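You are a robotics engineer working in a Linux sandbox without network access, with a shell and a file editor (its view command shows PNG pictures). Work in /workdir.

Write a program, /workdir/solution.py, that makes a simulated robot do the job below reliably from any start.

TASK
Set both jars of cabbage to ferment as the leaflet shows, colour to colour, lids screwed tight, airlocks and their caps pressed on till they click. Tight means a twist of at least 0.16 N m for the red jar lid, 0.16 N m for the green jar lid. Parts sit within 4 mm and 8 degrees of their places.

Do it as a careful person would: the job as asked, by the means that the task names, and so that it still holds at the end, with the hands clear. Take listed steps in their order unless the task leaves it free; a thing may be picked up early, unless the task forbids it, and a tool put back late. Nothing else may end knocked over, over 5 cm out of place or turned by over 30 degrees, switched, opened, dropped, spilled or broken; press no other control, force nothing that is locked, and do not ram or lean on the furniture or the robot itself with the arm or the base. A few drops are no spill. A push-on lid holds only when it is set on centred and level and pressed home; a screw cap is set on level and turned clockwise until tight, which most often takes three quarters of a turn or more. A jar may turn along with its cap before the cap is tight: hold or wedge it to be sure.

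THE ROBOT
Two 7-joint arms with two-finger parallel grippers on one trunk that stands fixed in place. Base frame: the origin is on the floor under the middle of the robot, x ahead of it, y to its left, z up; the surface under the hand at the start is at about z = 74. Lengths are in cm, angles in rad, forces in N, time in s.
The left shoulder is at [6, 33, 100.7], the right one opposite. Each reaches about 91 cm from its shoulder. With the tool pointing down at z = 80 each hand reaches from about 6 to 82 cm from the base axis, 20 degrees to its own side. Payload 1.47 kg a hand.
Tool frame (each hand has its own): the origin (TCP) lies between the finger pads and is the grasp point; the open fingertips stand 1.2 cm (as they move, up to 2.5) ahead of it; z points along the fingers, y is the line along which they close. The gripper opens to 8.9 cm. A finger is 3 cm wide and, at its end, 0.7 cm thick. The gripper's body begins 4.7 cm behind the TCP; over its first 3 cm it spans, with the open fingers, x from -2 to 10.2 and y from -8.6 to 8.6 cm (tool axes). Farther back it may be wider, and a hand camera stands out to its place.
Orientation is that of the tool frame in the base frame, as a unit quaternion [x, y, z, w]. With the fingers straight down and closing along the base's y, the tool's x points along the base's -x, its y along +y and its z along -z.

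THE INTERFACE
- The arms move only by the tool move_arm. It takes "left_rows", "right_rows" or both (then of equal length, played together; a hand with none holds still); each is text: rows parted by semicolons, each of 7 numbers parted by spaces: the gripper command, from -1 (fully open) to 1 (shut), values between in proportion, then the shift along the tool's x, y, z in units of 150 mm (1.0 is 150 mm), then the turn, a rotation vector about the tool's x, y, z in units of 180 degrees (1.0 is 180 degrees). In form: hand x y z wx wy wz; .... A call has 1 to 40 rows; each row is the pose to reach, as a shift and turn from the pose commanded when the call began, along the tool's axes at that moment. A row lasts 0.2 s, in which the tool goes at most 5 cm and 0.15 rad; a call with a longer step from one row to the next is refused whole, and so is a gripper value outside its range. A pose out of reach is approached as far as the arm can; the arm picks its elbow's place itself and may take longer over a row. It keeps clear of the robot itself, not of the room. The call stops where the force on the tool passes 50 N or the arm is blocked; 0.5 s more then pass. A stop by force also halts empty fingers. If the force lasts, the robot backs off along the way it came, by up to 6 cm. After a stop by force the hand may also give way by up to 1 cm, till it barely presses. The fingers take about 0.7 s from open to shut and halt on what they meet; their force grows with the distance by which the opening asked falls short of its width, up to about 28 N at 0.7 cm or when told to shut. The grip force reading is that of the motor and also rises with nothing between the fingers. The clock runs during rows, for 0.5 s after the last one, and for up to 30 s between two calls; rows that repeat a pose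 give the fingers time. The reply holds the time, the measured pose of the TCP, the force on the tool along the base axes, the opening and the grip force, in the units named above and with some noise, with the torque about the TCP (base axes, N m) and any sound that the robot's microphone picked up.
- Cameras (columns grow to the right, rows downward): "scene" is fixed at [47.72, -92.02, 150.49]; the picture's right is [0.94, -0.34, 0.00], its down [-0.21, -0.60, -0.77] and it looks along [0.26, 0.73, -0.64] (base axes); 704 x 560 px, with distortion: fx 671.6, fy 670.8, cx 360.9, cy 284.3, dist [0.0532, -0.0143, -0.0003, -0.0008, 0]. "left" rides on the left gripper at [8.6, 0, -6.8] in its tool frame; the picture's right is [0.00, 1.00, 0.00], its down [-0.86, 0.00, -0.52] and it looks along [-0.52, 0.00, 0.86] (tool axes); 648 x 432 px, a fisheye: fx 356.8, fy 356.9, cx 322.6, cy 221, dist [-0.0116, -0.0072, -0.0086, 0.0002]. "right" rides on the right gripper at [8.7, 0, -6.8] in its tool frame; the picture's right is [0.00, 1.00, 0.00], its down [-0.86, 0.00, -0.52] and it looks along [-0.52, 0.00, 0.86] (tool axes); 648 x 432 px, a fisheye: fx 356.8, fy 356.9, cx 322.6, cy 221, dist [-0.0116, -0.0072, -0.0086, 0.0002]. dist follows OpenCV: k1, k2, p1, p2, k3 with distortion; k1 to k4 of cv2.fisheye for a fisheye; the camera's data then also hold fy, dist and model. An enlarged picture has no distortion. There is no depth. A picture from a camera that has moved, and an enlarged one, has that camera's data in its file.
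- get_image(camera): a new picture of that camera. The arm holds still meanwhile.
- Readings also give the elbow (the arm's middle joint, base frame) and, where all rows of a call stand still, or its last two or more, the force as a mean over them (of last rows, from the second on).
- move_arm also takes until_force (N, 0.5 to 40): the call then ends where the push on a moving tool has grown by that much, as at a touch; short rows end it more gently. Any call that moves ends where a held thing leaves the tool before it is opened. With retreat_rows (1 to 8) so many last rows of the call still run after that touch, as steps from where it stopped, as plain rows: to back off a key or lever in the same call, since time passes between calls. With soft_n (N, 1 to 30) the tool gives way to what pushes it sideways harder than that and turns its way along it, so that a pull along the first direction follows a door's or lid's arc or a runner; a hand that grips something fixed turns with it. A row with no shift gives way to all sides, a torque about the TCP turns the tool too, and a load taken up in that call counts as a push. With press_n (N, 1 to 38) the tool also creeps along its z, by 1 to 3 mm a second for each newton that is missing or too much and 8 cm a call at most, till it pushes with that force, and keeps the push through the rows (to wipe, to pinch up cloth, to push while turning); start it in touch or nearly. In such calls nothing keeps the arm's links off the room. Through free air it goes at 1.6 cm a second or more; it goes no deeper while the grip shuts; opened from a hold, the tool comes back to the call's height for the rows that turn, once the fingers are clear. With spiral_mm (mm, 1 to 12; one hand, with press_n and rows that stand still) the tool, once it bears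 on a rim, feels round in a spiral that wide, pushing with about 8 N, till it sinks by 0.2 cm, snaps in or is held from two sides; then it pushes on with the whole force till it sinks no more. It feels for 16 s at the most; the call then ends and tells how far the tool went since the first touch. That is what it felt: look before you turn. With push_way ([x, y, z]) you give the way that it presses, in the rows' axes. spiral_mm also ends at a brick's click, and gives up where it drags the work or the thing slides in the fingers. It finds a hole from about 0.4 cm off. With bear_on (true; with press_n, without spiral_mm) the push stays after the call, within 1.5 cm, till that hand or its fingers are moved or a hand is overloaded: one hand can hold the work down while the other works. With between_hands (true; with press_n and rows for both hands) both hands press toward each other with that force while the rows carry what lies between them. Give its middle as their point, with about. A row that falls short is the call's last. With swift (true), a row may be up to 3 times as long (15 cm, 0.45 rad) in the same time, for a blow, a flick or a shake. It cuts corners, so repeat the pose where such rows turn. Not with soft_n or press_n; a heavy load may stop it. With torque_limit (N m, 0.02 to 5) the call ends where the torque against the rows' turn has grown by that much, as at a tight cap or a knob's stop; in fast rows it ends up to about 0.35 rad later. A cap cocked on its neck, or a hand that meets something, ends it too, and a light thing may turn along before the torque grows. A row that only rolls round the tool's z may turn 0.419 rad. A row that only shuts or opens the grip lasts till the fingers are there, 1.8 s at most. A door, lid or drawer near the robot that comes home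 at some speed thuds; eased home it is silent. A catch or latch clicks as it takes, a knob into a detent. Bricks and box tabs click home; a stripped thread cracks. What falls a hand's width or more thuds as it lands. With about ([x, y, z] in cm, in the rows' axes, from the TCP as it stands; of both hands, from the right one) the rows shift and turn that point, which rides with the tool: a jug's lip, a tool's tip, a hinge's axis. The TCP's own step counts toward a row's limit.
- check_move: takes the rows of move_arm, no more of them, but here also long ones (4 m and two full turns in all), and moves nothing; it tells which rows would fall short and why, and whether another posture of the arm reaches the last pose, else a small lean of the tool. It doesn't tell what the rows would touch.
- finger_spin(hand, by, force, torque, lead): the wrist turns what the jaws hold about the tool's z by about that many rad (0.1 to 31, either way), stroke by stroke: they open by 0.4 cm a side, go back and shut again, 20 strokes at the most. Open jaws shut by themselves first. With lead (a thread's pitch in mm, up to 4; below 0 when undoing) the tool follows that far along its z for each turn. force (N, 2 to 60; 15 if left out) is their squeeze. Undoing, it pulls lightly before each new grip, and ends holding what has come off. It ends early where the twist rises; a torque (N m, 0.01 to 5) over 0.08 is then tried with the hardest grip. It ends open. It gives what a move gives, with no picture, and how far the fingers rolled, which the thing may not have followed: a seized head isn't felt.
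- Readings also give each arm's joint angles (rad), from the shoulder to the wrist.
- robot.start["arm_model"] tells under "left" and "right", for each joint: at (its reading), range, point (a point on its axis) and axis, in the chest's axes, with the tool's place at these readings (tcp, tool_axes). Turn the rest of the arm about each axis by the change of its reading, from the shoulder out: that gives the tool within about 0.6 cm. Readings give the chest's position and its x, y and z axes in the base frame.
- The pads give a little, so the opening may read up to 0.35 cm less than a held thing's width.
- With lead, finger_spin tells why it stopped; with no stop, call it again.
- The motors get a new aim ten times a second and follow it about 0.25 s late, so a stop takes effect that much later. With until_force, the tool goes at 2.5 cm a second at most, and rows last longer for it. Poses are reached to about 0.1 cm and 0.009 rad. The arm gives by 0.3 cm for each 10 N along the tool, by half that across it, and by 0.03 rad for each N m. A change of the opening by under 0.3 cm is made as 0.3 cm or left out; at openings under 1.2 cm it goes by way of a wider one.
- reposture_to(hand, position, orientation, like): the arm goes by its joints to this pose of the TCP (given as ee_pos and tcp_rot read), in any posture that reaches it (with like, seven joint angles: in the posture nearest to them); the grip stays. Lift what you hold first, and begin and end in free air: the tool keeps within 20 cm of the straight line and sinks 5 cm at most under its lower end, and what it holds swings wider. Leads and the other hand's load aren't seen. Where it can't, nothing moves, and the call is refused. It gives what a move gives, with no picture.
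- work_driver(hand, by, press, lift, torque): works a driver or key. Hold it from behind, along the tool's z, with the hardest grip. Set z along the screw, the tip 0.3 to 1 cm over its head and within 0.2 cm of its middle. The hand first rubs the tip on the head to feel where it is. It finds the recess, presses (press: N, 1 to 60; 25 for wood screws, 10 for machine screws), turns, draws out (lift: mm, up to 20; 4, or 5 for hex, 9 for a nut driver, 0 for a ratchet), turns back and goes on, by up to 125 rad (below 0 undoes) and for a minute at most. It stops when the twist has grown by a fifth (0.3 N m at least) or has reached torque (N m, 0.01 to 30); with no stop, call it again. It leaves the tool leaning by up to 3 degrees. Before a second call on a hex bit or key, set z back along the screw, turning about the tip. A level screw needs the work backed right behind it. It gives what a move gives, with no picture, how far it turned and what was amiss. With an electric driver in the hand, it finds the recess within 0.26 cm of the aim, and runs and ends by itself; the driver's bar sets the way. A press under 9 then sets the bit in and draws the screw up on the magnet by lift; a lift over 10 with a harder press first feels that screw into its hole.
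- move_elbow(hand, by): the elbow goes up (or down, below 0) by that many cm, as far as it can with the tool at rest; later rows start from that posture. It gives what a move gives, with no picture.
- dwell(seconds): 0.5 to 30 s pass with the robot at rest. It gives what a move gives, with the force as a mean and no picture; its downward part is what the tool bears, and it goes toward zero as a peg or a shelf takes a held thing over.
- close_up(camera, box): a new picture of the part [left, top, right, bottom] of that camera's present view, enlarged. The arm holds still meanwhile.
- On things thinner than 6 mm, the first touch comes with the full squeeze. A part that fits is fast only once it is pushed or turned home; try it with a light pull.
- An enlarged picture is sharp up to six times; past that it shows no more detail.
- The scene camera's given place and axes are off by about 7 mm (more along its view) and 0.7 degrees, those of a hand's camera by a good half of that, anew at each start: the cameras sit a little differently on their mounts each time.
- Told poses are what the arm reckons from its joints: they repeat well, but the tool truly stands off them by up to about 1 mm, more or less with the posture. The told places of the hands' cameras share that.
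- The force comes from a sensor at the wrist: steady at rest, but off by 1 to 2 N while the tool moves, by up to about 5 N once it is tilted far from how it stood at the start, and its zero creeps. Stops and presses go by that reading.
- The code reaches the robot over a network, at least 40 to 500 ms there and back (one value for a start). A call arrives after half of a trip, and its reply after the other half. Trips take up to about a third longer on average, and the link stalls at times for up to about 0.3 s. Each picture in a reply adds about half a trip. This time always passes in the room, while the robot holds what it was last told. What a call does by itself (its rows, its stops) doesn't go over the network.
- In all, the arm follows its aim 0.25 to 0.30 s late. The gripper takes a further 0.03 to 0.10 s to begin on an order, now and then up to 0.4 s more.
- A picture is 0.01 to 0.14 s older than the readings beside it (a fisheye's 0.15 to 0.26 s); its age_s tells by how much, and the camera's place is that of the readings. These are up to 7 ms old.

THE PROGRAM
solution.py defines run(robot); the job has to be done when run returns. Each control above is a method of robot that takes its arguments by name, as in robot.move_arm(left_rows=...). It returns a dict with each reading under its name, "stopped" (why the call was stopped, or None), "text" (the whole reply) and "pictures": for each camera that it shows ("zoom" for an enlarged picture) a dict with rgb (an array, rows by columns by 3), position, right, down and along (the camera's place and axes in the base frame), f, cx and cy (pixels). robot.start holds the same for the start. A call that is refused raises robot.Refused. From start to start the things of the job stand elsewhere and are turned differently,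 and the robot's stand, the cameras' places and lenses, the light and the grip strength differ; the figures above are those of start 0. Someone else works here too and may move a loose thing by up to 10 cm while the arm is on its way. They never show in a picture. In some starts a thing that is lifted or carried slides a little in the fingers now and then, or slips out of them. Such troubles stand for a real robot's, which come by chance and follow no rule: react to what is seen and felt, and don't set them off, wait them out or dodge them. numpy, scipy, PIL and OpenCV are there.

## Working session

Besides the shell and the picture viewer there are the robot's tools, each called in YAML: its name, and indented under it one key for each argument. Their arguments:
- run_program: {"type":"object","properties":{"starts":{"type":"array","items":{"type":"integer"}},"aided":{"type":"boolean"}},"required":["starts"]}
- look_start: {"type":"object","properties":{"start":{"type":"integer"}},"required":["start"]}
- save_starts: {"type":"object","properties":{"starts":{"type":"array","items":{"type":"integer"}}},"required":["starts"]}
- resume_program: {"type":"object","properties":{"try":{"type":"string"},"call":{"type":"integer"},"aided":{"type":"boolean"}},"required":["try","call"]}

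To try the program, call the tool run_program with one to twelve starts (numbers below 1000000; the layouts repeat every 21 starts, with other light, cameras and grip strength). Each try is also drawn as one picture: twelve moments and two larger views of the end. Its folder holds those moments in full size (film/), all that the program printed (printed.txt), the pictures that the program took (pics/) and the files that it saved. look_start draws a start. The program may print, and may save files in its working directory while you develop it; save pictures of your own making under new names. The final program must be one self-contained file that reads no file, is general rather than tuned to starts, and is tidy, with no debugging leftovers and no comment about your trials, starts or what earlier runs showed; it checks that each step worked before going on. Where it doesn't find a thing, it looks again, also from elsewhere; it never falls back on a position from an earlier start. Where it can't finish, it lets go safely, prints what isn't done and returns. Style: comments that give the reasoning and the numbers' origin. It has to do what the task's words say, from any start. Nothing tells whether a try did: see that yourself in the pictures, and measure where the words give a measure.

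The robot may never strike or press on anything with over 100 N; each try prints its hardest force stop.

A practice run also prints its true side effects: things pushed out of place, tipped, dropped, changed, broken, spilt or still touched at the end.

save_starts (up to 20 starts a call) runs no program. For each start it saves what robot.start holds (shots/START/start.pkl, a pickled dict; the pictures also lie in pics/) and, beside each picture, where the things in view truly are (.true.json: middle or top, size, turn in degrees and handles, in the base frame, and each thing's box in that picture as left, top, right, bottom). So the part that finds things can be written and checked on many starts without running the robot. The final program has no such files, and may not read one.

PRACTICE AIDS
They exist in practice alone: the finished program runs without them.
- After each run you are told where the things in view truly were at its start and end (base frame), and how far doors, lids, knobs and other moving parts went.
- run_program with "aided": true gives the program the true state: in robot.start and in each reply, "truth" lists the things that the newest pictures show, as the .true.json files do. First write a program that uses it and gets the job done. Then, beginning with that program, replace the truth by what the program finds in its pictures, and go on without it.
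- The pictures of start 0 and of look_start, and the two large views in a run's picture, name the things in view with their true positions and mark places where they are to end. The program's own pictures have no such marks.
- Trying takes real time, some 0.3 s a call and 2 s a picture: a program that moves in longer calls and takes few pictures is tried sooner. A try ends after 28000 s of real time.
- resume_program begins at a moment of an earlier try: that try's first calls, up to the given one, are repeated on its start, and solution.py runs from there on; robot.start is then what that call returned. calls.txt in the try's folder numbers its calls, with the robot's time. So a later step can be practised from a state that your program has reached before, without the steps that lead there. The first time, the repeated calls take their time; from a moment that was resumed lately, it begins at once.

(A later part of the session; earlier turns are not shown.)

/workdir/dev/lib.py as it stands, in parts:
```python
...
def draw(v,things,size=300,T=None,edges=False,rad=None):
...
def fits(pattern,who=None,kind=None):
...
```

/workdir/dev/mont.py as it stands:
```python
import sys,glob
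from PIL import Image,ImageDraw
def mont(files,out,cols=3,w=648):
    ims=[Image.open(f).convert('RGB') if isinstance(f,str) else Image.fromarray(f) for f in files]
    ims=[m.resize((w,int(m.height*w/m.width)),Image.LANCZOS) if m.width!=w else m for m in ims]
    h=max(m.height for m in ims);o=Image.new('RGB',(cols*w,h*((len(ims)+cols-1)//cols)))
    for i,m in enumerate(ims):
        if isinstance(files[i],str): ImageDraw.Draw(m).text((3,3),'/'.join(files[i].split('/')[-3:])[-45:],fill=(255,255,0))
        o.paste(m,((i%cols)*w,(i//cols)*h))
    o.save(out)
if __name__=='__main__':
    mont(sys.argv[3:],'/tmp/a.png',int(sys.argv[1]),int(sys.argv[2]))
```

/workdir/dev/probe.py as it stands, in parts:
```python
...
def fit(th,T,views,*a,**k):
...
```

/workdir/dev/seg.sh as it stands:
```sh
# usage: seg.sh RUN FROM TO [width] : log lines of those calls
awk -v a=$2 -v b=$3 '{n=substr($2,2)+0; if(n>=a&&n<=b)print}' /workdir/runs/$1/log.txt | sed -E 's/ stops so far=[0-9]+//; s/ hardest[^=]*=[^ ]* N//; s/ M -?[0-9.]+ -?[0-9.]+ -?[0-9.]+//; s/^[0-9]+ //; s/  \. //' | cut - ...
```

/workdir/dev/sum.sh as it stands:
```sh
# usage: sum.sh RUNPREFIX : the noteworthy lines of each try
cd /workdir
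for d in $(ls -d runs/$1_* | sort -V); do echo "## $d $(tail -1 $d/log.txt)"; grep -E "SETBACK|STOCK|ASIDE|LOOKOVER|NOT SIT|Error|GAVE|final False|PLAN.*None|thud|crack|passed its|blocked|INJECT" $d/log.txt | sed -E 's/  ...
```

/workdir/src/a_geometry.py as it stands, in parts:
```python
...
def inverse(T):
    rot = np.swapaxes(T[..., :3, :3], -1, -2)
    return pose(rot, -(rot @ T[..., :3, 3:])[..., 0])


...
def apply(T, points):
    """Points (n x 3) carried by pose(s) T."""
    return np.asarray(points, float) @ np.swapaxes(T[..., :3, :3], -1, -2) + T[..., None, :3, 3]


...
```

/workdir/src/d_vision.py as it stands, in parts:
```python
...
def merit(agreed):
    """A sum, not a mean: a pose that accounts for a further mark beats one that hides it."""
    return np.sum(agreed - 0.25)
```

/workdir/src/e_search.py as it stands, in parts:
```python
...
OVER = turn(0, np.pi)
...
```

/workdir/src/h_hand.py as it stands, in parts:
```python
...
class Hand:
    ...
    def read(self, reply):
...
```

run_program:
  starts: [96,97,98,99,100,101,102,103,104,105,106,107]
  aided: true

```text
start 96: the program ran to its end; ended at 729 s after 388 calls; force stops 0; side effects: none; picture: runs/030_start96/film.png
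truly, at the start (base frame, cm): jar stand middle [65.3, -4.9, 75.6], turned -86.0 degrees; red cabbage jar middle [69.3, 34.6, 82.4], turned -144.0 degrees; glass weight middle [48.1, 3.6, 75.5], turned 162.0 degrees; airlock float middle [61.2, 27.6, 77.5], turned -89.0 degrees; white cabbage jar middle [60.5, -41.1, 82.4], turned 157.0 degrees; glass weight middle [73.2, -48.9, 76.4], turned 161.0 degrees; airlock float middle [63.2, -34.1, 77.5], turned -93.0 degrees; red jar lid middle [43.9, -38.0, 75.3], turned 61.0 degrees; red airlock middle [54.4, 10.5, 75.6], turned -101.0 degrees; red airlock cap middle [76.0, -19.7, 74.7], turned -38.0 degrees; green jar lid middle [50.2, -7.9, 75.3], turned -115.0 degrees; green airlock middle [70.9, -41.4, 78.1], turned -93.0 degrees; green airlock cap middle [57.0, 20.9, 76.3], turned 83.0 degrees; fermenting set left board middle [60.2, 27.6, 74.8], turned -89.0 degrees; fermenting set right board middle [62.2, -34.0, 74.8], turned -93.0 degrees
truly, at the end (base frame, cm): jar stand middle [65.4, -4.9, 75.6], turned -87.0 degrees; red cabbage jar middle [65.0, 1.3, 82.0], turned -88.0 degrees; glass weight middle [65.1, 1.2, 87.0], turned 154.0 degrees; white cabbage jar middle [65.7, -11.2, 82.0], turned -88.0 degrees; glass weight middle [65.8, -11.2, 87.0], turned -133.0 degrees; red jar lid middle [65.0, 1.3, 88.8], turned 95.0 degrees; red airlock middle [65.0, 1.3, 92.6], turned -38.0 degrees; red airlock cap middle [65.0, 1.3, 95.8], turned -35.0 degrees; green jar lid middle [65.7, -11.2, 88.8], turned -127.0 degrees; green airlock middle [65.7, -11.2, 92.6], turned -66.0 degrees; green airlock cap middle [65.7, -11.2, 95.8], turned 57.0 degrees
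Both jars are set up.

start 97: the program ran to its end; ended at 896 s after 432 calls; force stops 0; side effects: none; picture: runs/030_start97/film.png
truly, at the start (base frame, cm): jar stand middle [67.5, -16.0, 75.6], turned -86.0 degrees; red cabbage jar middle [60.7, 38.0, 77.0], turned 101.0 degrees; glass weight middle [56.5, 16.6, 77.1], turned 87.0 degrees; airlock float middle [64.5, 15.5, 77.5], turned -90.0 degrees; white cabbage jar middle [60.0, -52.1, 82.4], turned -101.0 degrees; glass weight middle [51.6, -54.5, 77.1], turned 94.0 degrees; airlock float middle [64.5, -43.5, 77.5], turned -90.0 degrees; red jar lid middle [49.1, -35.0, 76.9], turned -7.0 degrees; red airlock middle [73.0, 35.5, 75.6], turned 101.0 degrees; red airlock cap middle [72.6, -54.0, 76.3], turned 29.0 degrees; green jar lid middle [80.1, 19.4, 76.3], turned 144.0 degrees; green airlock middle [45.1, -44.8, 75.6], turned 126.0 degrees; green airlock cap middle [49.7, -10.4, 74.7], turned -169.0 degrees; fermenting set left board middle [63.5, 15.5, 74.8], turned -90.0 degrees; fermenting set right board middle [63.5, -43.5, 74.8], turned -90.0 degrees
truly, at the end (base frame, cm): jar stand middle [67.4, -15.9, 75.6], turned -88.0 degrees; red cabbage jar middle [67.1, -9.7, 82.0], turned -88.0 degrees; glass weight middle [67.0, -9.8, 87.0], turned 45.0 degrees; airlock float middle [67.0, -9.6, 93.1], turned -117.0 degrees; white cabbage jar middle [67.7, -22.1, 82.0], turned -90.0 degrees; glass weight middle [67.8, -22.0, 87.0], turned 166.0 degrees; red jar lid middle [67.1, -9.7, 88.8], turned 64.0 degrees; red airlock middle [67.1, -9.7, 92.6], turned 81.0 degrees; red airlock cap middle [67.1, -9.7, 95.8], turned 44.0 degrees; green jar lid middle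 [67.7, -22.1, 88.8], turned 132.0 degrees; green airlock middle [67.7, -22.1, 92.6], turned -63.0 degrees; green airlock cap middle [67.7, -22.1, 95.8], turned 105.0 degrees
Both jars are set up.

start 98: the program ran to its end; ended at 925 s after 402 calls; force stops 0; side effects: none; picture: runs/030_start98/film.png
truly, at the start (base frame, cm): jar stand middle [64.6, 6.6, 75.6], turned -83.0 degrees; red cabbage jar middle [72.7, 28.6, 82.4], turned 7.0 degrees; glass weight middle [53.6, 9.2, 75.5], turned 95.0 degrees; airlock float middle [64.3, 39.3, 77.5], turned -91.0 degrees; white cabbage jar middle [86.2, -23.5, 77.0], turned 3.0 degrees; glass weight middle [59.5, -30.2, 77.1], turned -106.0 degrees; airlock float middle [62.3, -22.4, 77.5], turned -90.0 degrees; red jar lid middle [48.6, -17.7, 76.9], turned -167.0 degrees; red airlock middle [75.1, 19.7, 75.6], turned 88.0 degrees; red airlock cap middle [61.4, -37.2, 74.7], turned 27.0 degrees; green jar lid middle [64.7, 27.2, 76.9], turned -3.0 degrees; green airlock middle [77.3, -40.4, 75.6], turned 89.0 degrees; green airlock cap middle [49.0, 18.1, 74.7], turned 16.0 degrees; fermenting set left board middle [63.3, 39.3, 74.8], turned -91.0 degrees; fermenting set right board middle [61.3, -22.4, 74.8], turned -90.0 degrees
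truly, at the end (base frame, cm): jar stand middle [64.6, 6.5, 75.6], turned -83.0 degrees; red cabbage jar middle [63.9, 12.6, 82.0], turned -84.0 degrees; glass weight middle [63.8, 12.7, 87.0], turned 128.0 degrees; white cabbage jar middle [65.2, 0.3, 82.0], turned 96.0 degrees; glass weight middle [65.2, 0.3, 87.0], turned -128.0 degrees; red jar lid middle [63.9, 12.6, 88.8], turned -114.0 degrees; red airlock middle [63.9, 12.6, 92.6], turned 78.0 degrees; red airlock cap middle [63.9, 12.6, 95.8], turned 153.0 degrees; green jar lid middle [65.2, 0.3, 88.8], turned -28.0 degrees; green airlock middle [65.2, 0.3, 92.6], turned -69.0 degrees; green airlock cap middle [65.2, 0.3, 95.8], turned 13.0 degrees
Both jars are set up.

start 99: the program ran to its end; ended at 945 s after 474 calls; force stops 0; side effects: none; picture: runs/030_start99/film.png
truly, at the start (base frame, cm): jar stand middle [62.5, -12.2, 75.6], turned -103.0 degrees; red cabbage jar middle [50.1, 11.9, 82.4], turned 55.0 degrees; glass weight middle [44.8, 1.6, 75.5], turned 140.0 degrees; airlock float middle [63.3, 19.9, 77.5], turned -92.0 degrees; white cabbage jar middle [85.1, -38.9, 77.0], turned -95.0 degrees; glass weight middle [74.7, -27.2, 76.3], turned -175.0 degrees; airlock float middle [62.1, -41.3, 77.5], turned -94.0 degrees; red jar lid middle [61.5, -55.4, 76.4], turned 51.0 degrees; red airlock middle [86.0, 25.9, 75.6], turned 166.0 degrees; red airlock cap middle [54.7, -31.6, 76.3], turned -64.0 degrees; green jar lid middle [62.1, 30.2, 76.9], turned -71.0 degrees; green airlock middle [87.4, -55.4, 75.6], turned -4.0 degrees; green airlock cap middle [44.4, -6.8, 74.7], turned -53.0 degrees; fermenting set right board middle [61.1, -41.2, 74.8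], turned -94.0 degrees; fermenting set left board middle [62.3, 19.9, 74.8], turned -92.0 degrees
truly, at the end (base frame, cm): jar stand middle [62.4, -12.2, 75.6], turned -104.0 degrees; red cabbage jar middle [63.9, -6.2, 82.0], turned 76.0 degrees; glass weight middle [63.9, -6.2, 87.0], turned 166.0 degrees; airlock float middle [63.9, -6.2, 93.1], turned -134.0 degrees; white cabbage jar middle [60.9, -18.3, 82.0], turned -105.0 degrees; glass weight middle [61.1, -18.3, 87.0], turned -164.0 degrees; red jar lid middle [63.9, -6.2, 88.8], turned 60.0 degrees; red airlock middle [63.9, -6.2, 92.6], turned 80.0 degrees; red airlock cap middle [63.9, -6.2, 95.8], turned -125.0 degrees; green jar lid middle [60.9, -18.3, 88.8], turned -120.0 degrees; green airlock middle [60.9, -18.3, 92.6], turned -28.0 degrees; green airlock cap middle [60.9, -18.3, 95.8], turned -77.0 degrees
Setback: the float has moved.
Both jars are set up.

start 100: the program ran to its end; ended at 846 s after 457 calls; force stops 0; side effects: none; picture: runs/030_start100/film.png
truly, at the start (base frame, cm): jar stand middle [65.5, -0.5, 75.6], turned -92.0 degrees; red cabbage jar middle [50.1, 42.7, 82.4], turned 91.0 degrees; glass weight middle [73.1, 30.0, 77.1], turned 80.0 degrees; airlock float middle [62.0, 30.2, 77.5], turned -92.0 degrees; white cabbage jar middle [62.8, -52.3, 78.1], turned 7.0 degrees; glass weight middle [69.0, -18.6, 77.1], turned -6.0 degrees; airlock float middle [64.8, -29.4, 77.5], turned -87.0 degrees; red jar lid middle [49.6, 2.0, 75.3], turned 107.0 degrees; red airlock middle [80.3, 42.1, 75.6], turned -97.0 degrees; red airlock cap middle [49.5, -42.4, 75.7], turned -9.0 degrees; green jar lid middle [54.8, 24.2, 76.9], turned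 -21.0 degrees; green airlock middle [85.2, -25.0, 75.6], turned 95.0 degrees; green airlock cap middle [65.3, 44.4, 75.5], turned 74.0 degrees; fermenting set right board middle [63.8, -29.5, 74.8], turned -87.0 degrees; fermenting set left board middle [61.0, 30.2, 74.8], turned -92.0 degrees
truly, at the end (base frame, cm): jar stand middle [65.4, -0.5, 75.6], turned -93.0 degrees; red cabbage jar middle [65.8, 5.7, 82.0], turned 87.0 degrees; glass weight middle [65.1, -6.6, 87.0], turned -20.0 degrees; white cabbage jar middle [65.1, -6.6, 82.0], turned -94.0 degrees; glass weight middle [65.9, 5.6, 87.0], turned 28.0 degrees; red jar lid middle [65.8, 5.7, 88.8], turned 122.0 degrees; red airlock middle [65.8, 5.7, 92.6], turned -111.0 degrees; red airlock cap middle [65.8, 5.7, 95.8], turned 122.0 degrees; green jar lid middle [65.1, -6.6, 88.8], turned -110.0 degrees; green airlock middle [65.1, -6.6, 92.6], turned -161.0 degrees; green airlock cap middle [65.1, -6.6, 95.8], turned -27.0 degrees
Both jars are set up.

start 101: the program ran to its end; ended at 881 s after 466 calls; force stops 0; side effects: none; picture: runs/030_start101/film.png
truly, at the start (base frame, cm): jar stand middle [64.8, -3.0, 75.6], turned -93.0 degrees; red cabbage jar middle [70.5, 41.9, 80.8], turned 129.0 degrees; glass weight middle [76.6, 11.1, 76.4], turned -97.0 degrees; airlock float middle [65.1, 25.6, 77.5], turned -91.0 degrees; white cabbage jar middle [64.4, -47.0, 82.4], turned -104.0 degrees; glass weight middle [67.4, -28.4, 77.1], turned 15.0 degrees; airlock float middle [63.7, -34.5, 77.5], turned -86.0 degrees; red jar lid middle [46.3, -35.1, 76.4], turned -109.0 degrees; red airlock middle [46.4, 29.4, 75.6], turned -79.0 degrees; red airlock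 cap middle [49.8, -12.4, 74.7], turned 42.0 degrees; green jar lid middle [52.5, -1.8, 75.3], turned 132.0 degrees; green airlock middle [76.6, -8.9, 75.6], turned -44.0 degrees; green airlock cap middle [50.1, 38.9, 75.7], turned 160.0 degrees; fermenting set right board middle [62.7, -34.6, 74.8], turned -86.0 degrees; fermenting set left board middle [64.1, 25.6, 74.8], turned -91.0 degrees
truly, at the end (base frame, cm): jar stand middle [64.5, -2.9, 75.6], turned -98.0 degrees; red cabbage jar middle [65.3, 3.2, 82.0], turned 81.0 degrees; glass weight middle [65.5, 3.1, 87.0], turned 146.0 degrees; white cabbage jar middle [63.7, -9.1, 82.0], turned -99.0 degrees; glass weight middle [63.8, -9.0, 87.0], turned 21.0 degrees; red jar lid middle [65.3, 3.2, 88.8], turned 22.0 degrees; red airlock middle [65.3, 3.2, 92.6], turned 134.0 degrees; green jar lid middle [63.7, -9.1, 88.8], turned 89.0 degrees; green airlock middle [63.7, -9.1, 92.6], turned -149.0 degrees; green airlock cap middle [63.7, -9.1, 95.8], turned 34.0 degrees
Both jars are set up.

start 102: the program ran to its end; ended at 1025 s after 505 calls; force stops 0; side effects: none; picture: runs/030_start102/film.png
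truly, at the start (base frame, cm): jar stand middle [65.8, -4.5, 75.6], turned -110.0 degrees; red cabbage jar middle [67.8, 45.9, 80.8], turned -31.0 degrees; glass weight middle [51.1, -4.7, 75.5], turned 109.0 degrees; airlock float middle [64.2, 28.9, 77.5], turned -91.0 degrees; white cabbage jar middle [90.3, -42.7, 77.5], turned -92.0 degrees; glass weight middle [45.1, -24.8, 75.5], turned -60.0 degrees; airlock float middle [64.7, -34.5, 77.5], turned -91.0 degrees; red jar lid middle [54.4, -30.5, 76.9], turned 100.0 degrees; red airlock middle [72.3, 35.8, 78.1], turned -91.0 degrees; red airlock cap middle [70.6, -31.8, 76.3], turned -162.0 degrees; green jar lid middle [48.5, 8.5, 75.3], turned 17.0 degrees; green airlock middle [65.9, -49.2, 75.6], turned -83.0 degrees; green airlock cap middle [69.7, 25.4, 76.3], turned 21.0 degrees; fermenting set left board middle [63.2, 28.9, 74.8], turned -91.0 degrees; fermenting set right board middle [63.7, -34.5, 74.8], turned -91.0 degrees
truly, at the end (base frame, cm): jar stand middle [65.9, -4.5, 75.6], turned -110.0 degrees; red cabbage jar middle [68.0, 1.3, 82.0], turned -111.0 degrees; glass weight middle [68.0, 1.4, 87.0], turned 145.0 degrees; airlock float middle [64.2, 28.9, 77.5], turned -91.0 degrees; white cabbage jar middle [63.7, -10.3, 82.0], turned 70.0 degrees; glass weight middle [63.9, -10.2, 87.0], turned 25.0 degrees; airlock float middle [64.7, -34.5, 77.5], turned -91.0 degrees; red jar lid middle [68.0, 1.3, 88.8], turned 55.0 degrees; red airlock middle [68.1, 1.4, 92.9], turned 62.0 degrees; red airlock cap middle [70.6, -31.8, 76.3], turned -162.0 degrees; green jar lid middle [63.7, -10.3, 88.8], turned -2.0 degrees; green airlock middle [65.9, -49.2, 75.6], turned -83.0 degrees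; green airlock cap middle [69.7, 25.4, 76.3], turned 21.0 degrees
Setback: the weight has moved.
Setback: the red airlock did not click.
Setback: the red airlock is nowhere to be seen.

start 103: the program ran to its end; ended at 826 s after 469 calls; force stops 0; side effects: none; picture: runs/030_start103/film.png
truly, at the start (base frame, cm): jar stand middle [63.5, 4.8, 75.6], turned -87.0 degrees; red cabbage jar middle [60.1, 46.6, 82.4], turned -162.0 degrees; glass weight middle [52.5, 28.2, 77.1], turned -122.0 degrees; airlock float middle [62.3, 34.2, 77.5], turned -95.0 degrees; white cabbage jar middle [58.3, -27.5, 82.4], turned -180.0 degrees; glass weight middle [47.2, -22.0, 76.5], turned 109.0 degrees; airlock float middle [64.5, -23.5, 77.5], turned -90.0 degrees; red jar lid middle [60.6, -39.9, 75.3], turned -47.0 degrees; red airlock middle [83.9, 42.8, 75.6], turned 79.0 degrees; red airlock cap middle [45.1, -14.6, 74.7], turned -5.0 degrees; green jar lid middle [46.7, 46.6, 76.3], turned 112.0 degrees; green airlock middle [76.5, -1.5, 75.6], turned 17.0 degrees; green airlock cap middle [74.9, 32.9, 76.3], turned -97.0 degrees; fermenting set right board middle [63.5, -23.5, 74.8], turned -90.0 degrees; fermenting set left board middle [61.3, 34.2, 74.8], turned -95.0 degrees
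truly, at the end (base frame, cm): jar stand middle [63.4, 4.8, 75.6], turned -89.0 degrees; red cabbage jar middle [63.3, 11.0, 82.0], turned 89.0 degrees; glass weight middle [63.2, 11.1, 87.0], turned -179.0 degrees; white cabbage jar middle [63.6, -1.3, 82.0], turned -90.0 degrees; glass weight middle [63.7, -1.3, 87.0], turned 136.0 degrees; red jar lid middle [63.3, 11.0, 88.8], turned 50.0 degrees; red airlock middle [63.3, 11.0, 92.6], turned -70.0 degrees; red airlock cap middle [63.3, 11.0, 95.8], turned 12.0 degrees; green jar lid middle [63.6, -1.3, 88.8], turned -64.0 degrees; green airlock middle [63.6, -1.3, 92.6], turned -82.0 degrees; green airlock cap middle [63.6, -1.3, 95.8], turned -150.0 degrees
Both jars are set up.

start 104: the program ran to its end; ended at 799 s after 420 calls; force stops 0; side effects: none; picture: runs/030_start104/film.png
truly, at the start (base frame, cm): jar stand middle [60.7, -3.0, 75.6], turned -95.0 degrees; red cabbage jar middle [47.0, 7.3, 80.8], turned -107.0 degrees; glass weight middle [70.7, 18.5, 77.1], turned -48.0 degrees; airlock float middle [63.0, 28.5, 77.5], turned -89.0 degrees; white cabbage jar middle [70.9, -32.1, 82.4], turned 73.0 degrees; glass weight middle [63.1, -44.4, 77.1], turned 173.0 degrees; airlock float middle [64.2, -32.5, 77.5], turned -92.0 degrees; red jar lid middle [45.1, -36.8, 75.3], turned 146.0 degrees; red airlock middle [72.1, 1.1, 75.6], turned 118.0 degrees; red airlock cap middle [56.0, -31.2, 76.3], turned 49.0 degrees; green jar lid middle [47.5, 38.3, 76.9], turned 92.0 degrees; green airlock middle [66.3, -53.2, 75.6], turned -126.0 degrees; green airlock cap middle [59.2, 34.1, 76.3], turned -29.0 degrees; fermenting set right board middle [63.2, -32.4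, 74.8], turned -92.0 degrees; fermenting set left board middle [62.0, 28.5, 74.8], turned -89.0 degrees
truly, at the end (base frame, cm): jar stand middle [60.7, -3.0, 75.6], turned -96.0 degrees; red cabbage jar middle [61.3, 3.2, 82.0], turned -97.0 degrees; glass weight middle [61.4, 3.2, 87.0], turned -52.0 degrees; white cabbage jar middle [60.0, -9.1, 82.0], turned 84.0 degrees; glass weight middle [60.2, -9.1, 87.0], turned -157.0 degrees; red jar lid middle [61.3, 3.2, 88.8], turned -176.0 degrees; red airlock middle [61.3, 3.2, 92.6], turned -99.0 degrees; red airlock cap middle [61.3, 3.2, 95.8], turned 170.0 degrees; green jar lid middle [60.0, -9.1, 88.8], turned 61.0 degrees; green airlock middle [60.0, -9.1, 92.6], turned -47.0 degrees; green airlock cap middle [60.0, -9.1, 95.8], turned -39.0 degrees
Setback: the weight has moved.
Both jars are set up.

start 105: the program ran to its end; ended at 930 s after 472 calls; force stops 0; side effects: none; picture: runs/030_start105/film.png
truly, at the start (base frame, cm): jar stand middle [63.5, -9.0, 75.6], turned -90.0 degrees; red cabbage jar middle [52.3, 14.6, 82.4], turned -35.0 degrees; glass weight middle [48.2, 0.1, 75.5], turned 88.0 degrees; airlock float middle [65.0, 22.8, 77.5], turned -90.0 degrees; white cabbage jar middle [54.3, -44.6, 82.4], turned 178.0 degrees; glass weight middle [62.4, -33.8, 77.1], turned 91.0 degrees; airlock float middle [64.5, -38.5, 77.5], turned -90.0 degrees; red jar lid middle [74.5, -9.8, 75.3], turned -156.0 degrees; red airlock middle [45.8, 28.9, 75.6], turned 105.0 degrees; red airlock cap middle [71.7, -38.3, 76.3], turned -12.0 degrees; green jar lid middle [51.8, -19.2, 75.3], turned 50.0 degrees; green airlock middle [88.8, -54.3, 75.6], turned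 -128.0 degrees; green airlock cap middle [61.5, 29.0, 76.3], turned 1.0 degrees; fermenting set left board middle [64.0, 22.8, 74.8], turned -90.0 degrees; fermenting set right board middle [63.5, -38.5, 74.8], turned -90.0 degrees
truly, at the end (base frame, cm): jar stand middle [63.4, -9.0, 75.6], turned -93.0 degrees; red cabbage jar middle [63.7, -2.7, 82.0], turned -95.0 degrees; glass weight middle [63.8, -2.6, 87.0], turned 42.0 degrees; white cabbage jar middle [63.1, -15.2, 82.0], turned -94.0 degrees; glass weight middle [63.1, -15.3, 87.0], turned 116.0 degrees; red jar lid middle [63.7, -2.7, 88.8], turned -161.0 degrees; red airlock middle [63.7, -2.7, 92.6], turned 80.0 degrees; red airlock cap middle [63.7, -2.7, 95.8], turned 47.0 degrees; green jar lid middle [63.1, -15.2, 88.8], turned 81.0 degrees; green airlock middle [63.1, -15.2, 92.6], turned -163.0 degrees; green airlock cap middle [63.1, -15.2, 95.8], turned -16.0 degrees
Setback: the red lid has moved.
Both jars are set up.

start 106: the program ran to its end; ended at 899 s after 442 calls; force stops 0; side effects: none; picture: runs/030_start106/film.png
truly, at the start (base frame, cm): jar stand middle [64.2, -2.8, 75.6], turned -89.0 degrees; red cabbage jar middle [49.2, 27.7, 82.4], turned -114.0 degrees; glass weight middle [78.5, 40.5, 75.5], turned 64.0 degrees; airlock float middle [64.5, 25.5, 77.5], turned -90.0 degrees; white cabbage jar middle [49.9, -4.1, 80.8], turned 104.0 degrees; glass weight middle [53.4, -14.1, 75.5], turned -9.0 degrees; airlock float middle [64.5, -33.5, 77.5], turned -90.0 degrees; red jar lid middle [66.3, -50.5, 75.3], turned 110.0 degrees; red airlock middle [47.6, 4.9, 75.6], turned 129.0 degrees; red airlock cap middle [67.2, -28.3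, 76.3], turned -60.0 degrees; green jar lid middle [74.6, 17.6, 76.9], turned -4.0 degrees; green airlock middle [73.9, -10.0, 75.6], turned -75.0 degrees; green airlock cap middle [62.1, 40.9, 74.7], turned -178.0 degrees; fermenting set right board middle [63.5, -33.5, 74.8], turned -90.0 degrees; fermenting set left board middle [63.5, 25.5, 74.8], turned -90.0 degrees
truly, at the end (base frame, cm): jar stand middle [64.2, -2.8, 75.6], turned -89.0 degrees; red cabbage jar middle [64.1, 3.5, 82.0], turned -91.0 degrees; glass weight middle [64.4, -8.8, 87.0], turned -15.0 degrees; white cabbage jar middle [64.3, -8.9, 82.0], turned 90.0 degrees; glass weight middle [64.0, 3.4, 87.0], turned -6.0 degrees; red jar lid middle [64.1, 3.5, 88.8], turned -157.0 degrees; red airlock middle [64.1, 3.5, 92.6], turned 126.0 degrees; red airlock cap middle [64.1, 3.5, 95.8], turned -54.0 degrees; green jar lid middle [64.3, -8.9, 88.8], turned -27.0 degrees; green airlock middle [64.3, -8.9, 92.6], turned -79.0 degrees; green airlock cap middle [64.3, -8.9, 95.8], turned 88.0 degrees
Setback: the green airlock has moved.
Both jars are set up.

start 107: the program ran to its end; ended at 939 s after 500 calls; force stops 0; side effects: none; picture: runs/030_start107/film.png
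truly, at the start (base frame, cm): jar stand middle [62.1, -3.9, 75.6], turned -93.0 degrees; red cabbage jar middle [49.2, 30.6, 82.4], turned 146.0 degrees; glass weight middle [77.1, -1.0, 75.5], turned 176.0 degrees; airlock float middle [64.1, 24.9, 77.5], turned -88.0 degrees; white cabbage jar middle [50.4, -14.5, 80.8], turned -15.0 degrees; glass weight middle [80.7, -46.0, 76.3], turned -46.0 degrees; airlock float middle [64.5, -33.5, 77.5], turned -90.0 degrees; red jar lid middle [46.9, 0.5, 75.3], turned 156.0 degrees; red airlock middle [74.3, 7.1, 75.6], turned 177.0 degrees; red airlock cap middle [56.0, -42.4, 76.3], turned 165.0 degrees; green jar lid middle [75.3, 28.8, 76.9], turned -107.0 degrees; green airlock middle [46.4, -39.1, 75.6], turned 95.0 degrees; green airlock cap middle [69.0, 42.0, 74.7], turned -142.0 degrees; fermenting set right board middle [63.5, -33.5, 74.8], turned -90.0 degrees; fermenting set left board middle [63.1, 24.9, 74.8], turned -88.0 degrees
truly, at the end (base frame, cm): jar stand middle [62.0, -3.8, 75.6], turned -95.0 degrees; red cabbage jar middle [62.5, 2.3, 82.0], turned 84.0 degrees; glass weight middle [62.6, 2.2, 87.0], turned 145.0 degrees; white cabbage jar middle [61.5, -10.0, 82.0], turned -95.0 degrees; glass weight middle [61.5, -9.9, 87.0], turned 144.0 degrees; red jar lid middle [62.5, 2.3, 88.8], turned 158.0 degrees; red airlock middle [62.5, 2.3, 92.6], turned 66.0 degrees; red airlock cap middle [62.5, 2.3, 95.8], turned -58.0 degrees; green jar lid middle [61.5, -10.0, 88.8], turned -71.0 degrees; green airlock middle [61.5, -10.0, 92.6], turned -39.0 degrees; green airlock cap middle [61.5, -10.0, 95.8], turned 151.0 degrees
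Setback: the green jar has turned in the fingers.
Both jars are set up.
```

```bash
cd /workdir; bash dev/sum.sh 030 110 | grep -v "final False"
```

```text
## runs/030_start96 729 c387 END cpu 63
## runs/030_start97 896 c430 END cpu 77
## runs/030_start98 925 c401 END cpu 72
## runs/030_start99 945 c474 END cpu 82
759 c365 SETBACK the float has moved
## runs/030_start100 846 c455 END cpu 80
## runs/030_start101 880 c464 END cpu 71
71 c31 ==== ASIDE green airlock
## runs/030_start102 1024 c504 END cpu 96
240 c107 SETBACK the weight has moved
599 c279   . l move 69.11 0.78 97.67 w 2.19 stopped= the arm was blocked; the commanded pose is now  stops so 
608 c286   . l move 69.10 0.85 97.68 w 2.24 stopped= the arm was blocked; the commanded pose is now  stops so 
618 c294 SETBACK the red airlock did not click
627 c302 NOT SITTING red airlock
812 c397 SETBACK the red airlock is nowhere to be seen
1024 c504 SETBACK the red airlock is nowhere to be seen
1024 c504 GAVE UP
## runs/030_start103 826 c468 END cpu 80
65 c31 ==== ASIDE green airlock
## runs/030_start104 799 c420 END cpu 73
72 c31 ==== ASIDE red airlock
232 c105 SETBACK the weight has moved
## runs/030_start105 930 c471 END cpu 68
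75 c31 ==== ASIDE red lid
342 c157 SETBACK the red lid has moved
## runs/030_start106 899 c442 END cpu 67
587 c259 SETBACK the green airlock has moved
## runs/030_start107 939 c498 END cpu 70
162 c68 SETBACK the green jar has turned in the fingers
```

```bash
cd /workdir; grep "sits red cap" runs/030_start101/log.txt; bash dev/seg.sh 030_start102 255 312 150 | grep -v "^c[0-9]* [lr] get_\|clos " ; grep "STEP airlock" runs/030_start102/log.txt; python3 - <<'E'
exec(open('dev/lib.py').read())
fs=[f for f in sorted(glob.glob('runs/030_start102/o*airlock*')) if 'sits' in f or 'locate' in f]
k=[i for i,f in enumerate(fs) if 'sits' in f][0]
mont([cv2.imread(f)[...,::-1] for f in fs[k:k+6]+sorted(glob.glob('runs/030_start101/o*sits_cap*'))],'/tmp/m.png',4,240)
E
```

```text
813 c422 sits red cap 0.77 n35 d 0.05 -0.02 0.06 r4.0 at 65.2 3.1 95.8 t1 err -0.11 -0.06 -0.02 t0
c255 measure_hold red airlock 0.60 n43 d 0.05 0.11 -0.11 r0.4 at 66.1 3.6 94.4 t1 err 0.01 0.16 -1.73 t179
c256 l move 68.24 2.73 93.11 F 0.4 0.5 -1.2 w 3.13
c257 l move 68.26 2.74 92.80 F 0.2 0.4 -0.9 w 3.13
c258 l move 68.28 2.74 91.10 F 0.2 0.8 0.0 w 3.13 un=3 stopped=FORCE
c259 l move 68.30 2.73 91.06 F -2.2 2.7 7.8 w 3.13
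c260 l move 68.30 2.73 91.05 F -2.0 3.7 15.2 w 3.13
c261 l move 68.29 2.75 91.05 F -1.1 2.4 20.9 w 3.13
c262 l move 68.29 2.74 91.04 F -1.0 2.7 22.1 w 3.13
c263 l move 68.31 2.73 91.09 F 0.5 0.4 0.1 w 3.13
c264 l move 68.31 2.73 91.07 F 0.6 0.2 -1.0 w 4.83
c265 l move 69.07 6.77 90.04 F 0.4 0.5 -1.0 w 4.83
c266 l repo 69.86 11.50 100.73 F 0.5 0.1 -1.0 w 4.83
c267 l repo 64.22 3.39 110.20 F 1.1 0.0 -0.8 w 4.83
c268 l repo 69.11 0.84 99.34 F 0.9 -0.2 -0.8 w 4.83
c269 l move 69.14 0.85 99.23 F 0.3 0.0 -1.1 w 2.43
c270 l move 69.14 0.85 98.66 F 0.8 -0.2 -0.9 w 2.43
c271 l move 69.16 0.86 98.03 F 0.8 0.3 -0.9 w 2.43
c272 l move 69.15 0.84 97.59 F 0.3 0.1 2.0 w 2.43
c273 l move 69.13 0.80 97.54 F -0.3 0.3 7.3 w 2.48
c274 l move 69.09 0.79 97.40 F 1.5 -0.5 12.7 w 2.89
c275 l move 69.12 0.82 97.44 F -1.2 -0.7 18.2 w 2.65
c276 l move 69.13 0.81 97.44 F -2.3 -0.1 24.7 w 2.65
c277 l move 69.09 0.83 97.45 F -0.2 -0.9 29.8 w 2.65
c278 l move 69.10 0.82 97.45 F -1.7 0.0 36.0 w 2.65
c279 l move 69.11 0.78 97.67 F -0.9 -0.2 4.0 w 2.19 stopped= the arm was blocked; the commanded pose is now 
c280 l move 69.18 0.79 97.60 F 0.9 -0.6 1.9 w 2.27 stopped= the held thing left the tool; the commanded pos
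c281 l move 69.16 0.81 97.60 F 1.5 -0.4 8.3 w 2.27
c282 l move 69.14 0.86 97.63 F 1.6 -0.3 13.6 w 2.27
c283 l move 69.11 0.87 97.63 F 2.8 -1.6 20.3 w 2.27
c284 l move 69.13 0.86 97.62 F 0.5 -0.6 26.2 w 2.27
c285 l move 69.11 0.86 97.62 F 0.5 -0.4 32.0 w 2.35
c286 l move 69.10 0.85 97.68 F 0.5 -0.1 1.3 w 2.24 stopped= the arm was blocked; the commanded pose is now 
c287 l move 69.05 0.86 97.65 F 1.2 -0.2 7.4 w 2.24
c288 l move 69.03 0.89 97.65 F 1.2 -0.9 12.8 w 2.24
c289 l move 69.04 0.88 97.65 F 0.1 -0.2 18.7 w 2.24
c290 l move 69.13 0.82 97.70 F 0.1 0.0 2.0 w 2.24
c291 l move 69.18 0.95 98.91 F 0.9 -0.4 -1.0 w 2.4 stopped= the held thing left the tool; the commanded pos
c292 l move 69.13 0.82 99.23 F 0.3 0.0 -0.9 w 2.4
c293 l move 69.13 0.82 99.23 F 0.3 0.0 -0.8 w 4.48
c294 l move 69.07 0.87 99.69 F 0.6 0.1 -1.3 w 4.48
c294 SETBACK the red airlock did not click
c294 ==== STEP airlock red
c295 l repo 63.78 -2.99 104.19 F -0.1 0.0 -1.0 w 4.48
c297 l repo 66.85 6.18 104.72 F 0.4 0.2 -0.8 w 4.48
c298 sits red airlock 0.48 n77 d 0.02 0.07 -1.22 r5.4 at 68.1 1.5 91.3 t0 err -0.01 0.10 -1.58 t180
c299 l repo 59.05 1.34 102.12 F 0.6 -0.1 -1.2 w 4.48
c301 l repo 56.18 -1.75 97.31 F 0.5 0.3 -1.4 w 4.48
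c302 sits red airlock 0.29 n84 d -0.02 -0.04 -0.31 r8.5 at 68.0 1.4 92.2 t1 err -0.07 0.03 -0.67 t180
c302 NOT SITTING red airlock
c303 l repo 56.24 -1.69 99.33 F 0.3 0.0 -1.5 w 4.48
c304 l repo 66.42 1.94 105.40 F 0.3 -0.3 -0.9 w 4.48
c306 l repo 65.46 8.52 103.12 F 0.9 0.0 -0.9 w 4.48
c307 locate red airlock 0.48 d 0.0 0.1 0.5 at 68.1 1.5 92.9 t180 err -0.01 0.10 -0.03 t180
c308 l repo 37.66 36.18 114.42 F 0.6 -0.4 -0.7 w 4.48
c309 r repo 60.13 1.53 92.53 F 0.3 -0.1 -0.1 w 7.64
c311 r repo 58.22 7.59 92.86 F 0.2 -0.1 -0.4 w 7.64
c312 r repo 58.24 7.53 90.96 F 0.3 0.6 -0.3 w 7.64
517 c234 ==== STEP airlock red
618 c294 ==== STEP airlock red
812 c397 ==== STEP airlock red
```

View /tmp/m.png

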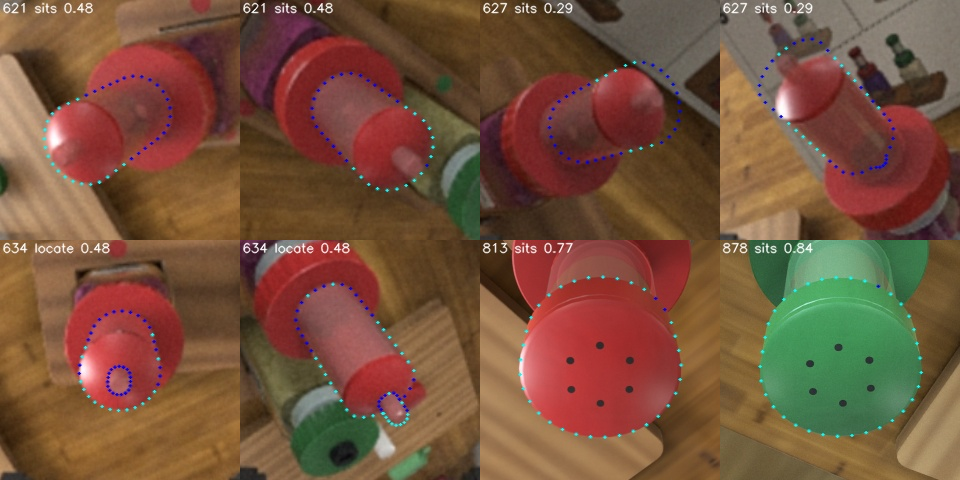

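```bash
cd /workdir && bash dev/seg.sh 030_start102 234 255 150 | grep -v "^c[0-9]* [lr] get_\|clos \| repo " ; cat > /tmp/v.py <<'E'
exec(open('dev/lib.py').read())
ims=[]
for d in fits('030_start102',None,'airlock'):
    if d['n']>256: break
    th=d['thing'];V=d['views'];print(d['who'],d['n'],th.centre,th.T[2,2],d['true'])
    for wide in(1,0):
        if not wide: th.marks=[(p,'red') for p,c in th.marks]
        for R in(np.eye(4),OVER):
            T,a=fit(th,th.T@th.pivot@R@inverse(th.pivot),V,(.9,.6,.3,.2));print('  ',wide,apply(T,[th.middle])[0],'%.2f n%d merit %.1f'%(a.mean(),len(a),merit(a)),T[2,2].round(2))
            if wide: ims+=[draw(v,th,340,T,True) for v in V]
mont(ims,'/tmp/m.png',4,340)
E
python3 /tmp/v.py
```

```text
c234 sits green lid 0.90 n68 d -0.14 -0.14 0.10 r6.5 at 63.7 -10.5 88.9 t0 err 0.04 -0.15 0.12 t0
c234 ==== STEP airlock red
c239 locate red airlock 0.63 d 0.0 -0.0 1.7 at 72.3 35.9 79.7 t180 err -0.02 0.09 1.59 t0
c239 PLAN red airlock left tilt 75 hold -105 w3.2 open 4.8 final True cost 3.0
c240 l move 71.68 32.51 90.66 F 0.5 0.2 -0.8 w 4.83
c243 grasp red airlock 0.50 n55 d -0.00 -0.08 -0.04 r0.3 at 72.3 35.8 79.6 t180 err -0.04 0.01 1.55 t0
c244 l move 71.71 34.54 80.96 F 0.2 -0.1 -1.0 w 4.83 un=6
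c245 l move 71.70 34.52 80.97 F 0.2 -0.1 -1.0 w 3.16
c246 l move 71.69 34.56 83.91 F 0.0 0.6 -1.2 w 3.16
c247 REFUSED reposture_to {'like': '-0.00 1.09 -0.00 0.92 1.74 1.84 1.18', 'position': '71.13 7.53 105.80'}
c248 l move 60.62 6.58 92.35 F 0.4 0.3 -0.3 w 3.13
c249 l move 71.15 7.51 105.79 F 0.6 0.5 -0.8 w 3.13
c252 l move 66.31 4.86 93.13 F 0.6 0.4 -1.0 w 3.13
c253 sight_base red lid 0.61 n86 d 0.09 0.10 -0.05 r0.7 at 68.1 1.4 88.8 t0 err 0.08 0.14 -0.03 t0
c255 measure_hold red airlock 0.60 n43 d 0.05 0.11 -0.11 r0.4 at 66.1 3.6 94.4 t1 err 0.01 0.16 -1.73 t179
locate 239 [72.251 35.9   77.971] 0.9999582736049678 {'name': 'red airlock', 'centre': [72.3, 35.8, 78.1], 'size': [3.2, 3.2, 7.1], 'yaw': -91.0, 'tilt': 0, 'foot_top_z': [74.5, 81.6]}
   1 [72.277 35.907 78.056] 0.81 n77 merit 43.2 1.0
   1 [72.278 35.912 79.691] 0.64 n113 merit 43.7 -1.0
   0 [72.26  35.91  77.962] 0.67 n77 merit 32.4 1.0
   0 [72.263 35.898 79.627] 0.52 n112 merit 30.8 -1.0
measure_hold 255 [66.05   3.423 94.474] 0.9999863581154633 {'name': 'red airlock', 'centre': [66.1, 3.4, 96.1], 'size': [3.2, 3.2, 7.1], 'yaw': 59.0, 'tilt': 179, 'foot_top_z': [92.5, 99.7]}
   1 [66.123  3.586 94.334] 0.57 n73 merit 23.4 1.0
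   1 [66.136  3.561 96.05 ] 0.83 n65 merit 37.6 -1.0
   0 [66.121  3.587 94.336] 0.57 n71 merit 22.8 1.0
   0 [66.139  3.563 96.045] 0.81 n67 merit 37.4 -1.0
measure_hold 255 [66.05   3.423 94.474] 0.9999863581154633 {'name': 'red airlock', 'centre': [66.1, 3.4, 96.1], 'size': [3.2, 3.2, 7.1], 'yaw': 59.0, 'tilt': 179, 'foot_top_z': [92.5, 99.7]}
   1 [66.123  3.586 94.334] 0.57 n73 merit 23.4 1.0
   1 [66.136  3.561 96.05 ] 0.83 n65 merit 37.6 -1.0
   0 [66.121  3.587 94.336] 0.57 n71 merit 22.8 1.0
   0 [66.139  3.563 96.045] 0.81 n67 merit 37.4 -1.0
```

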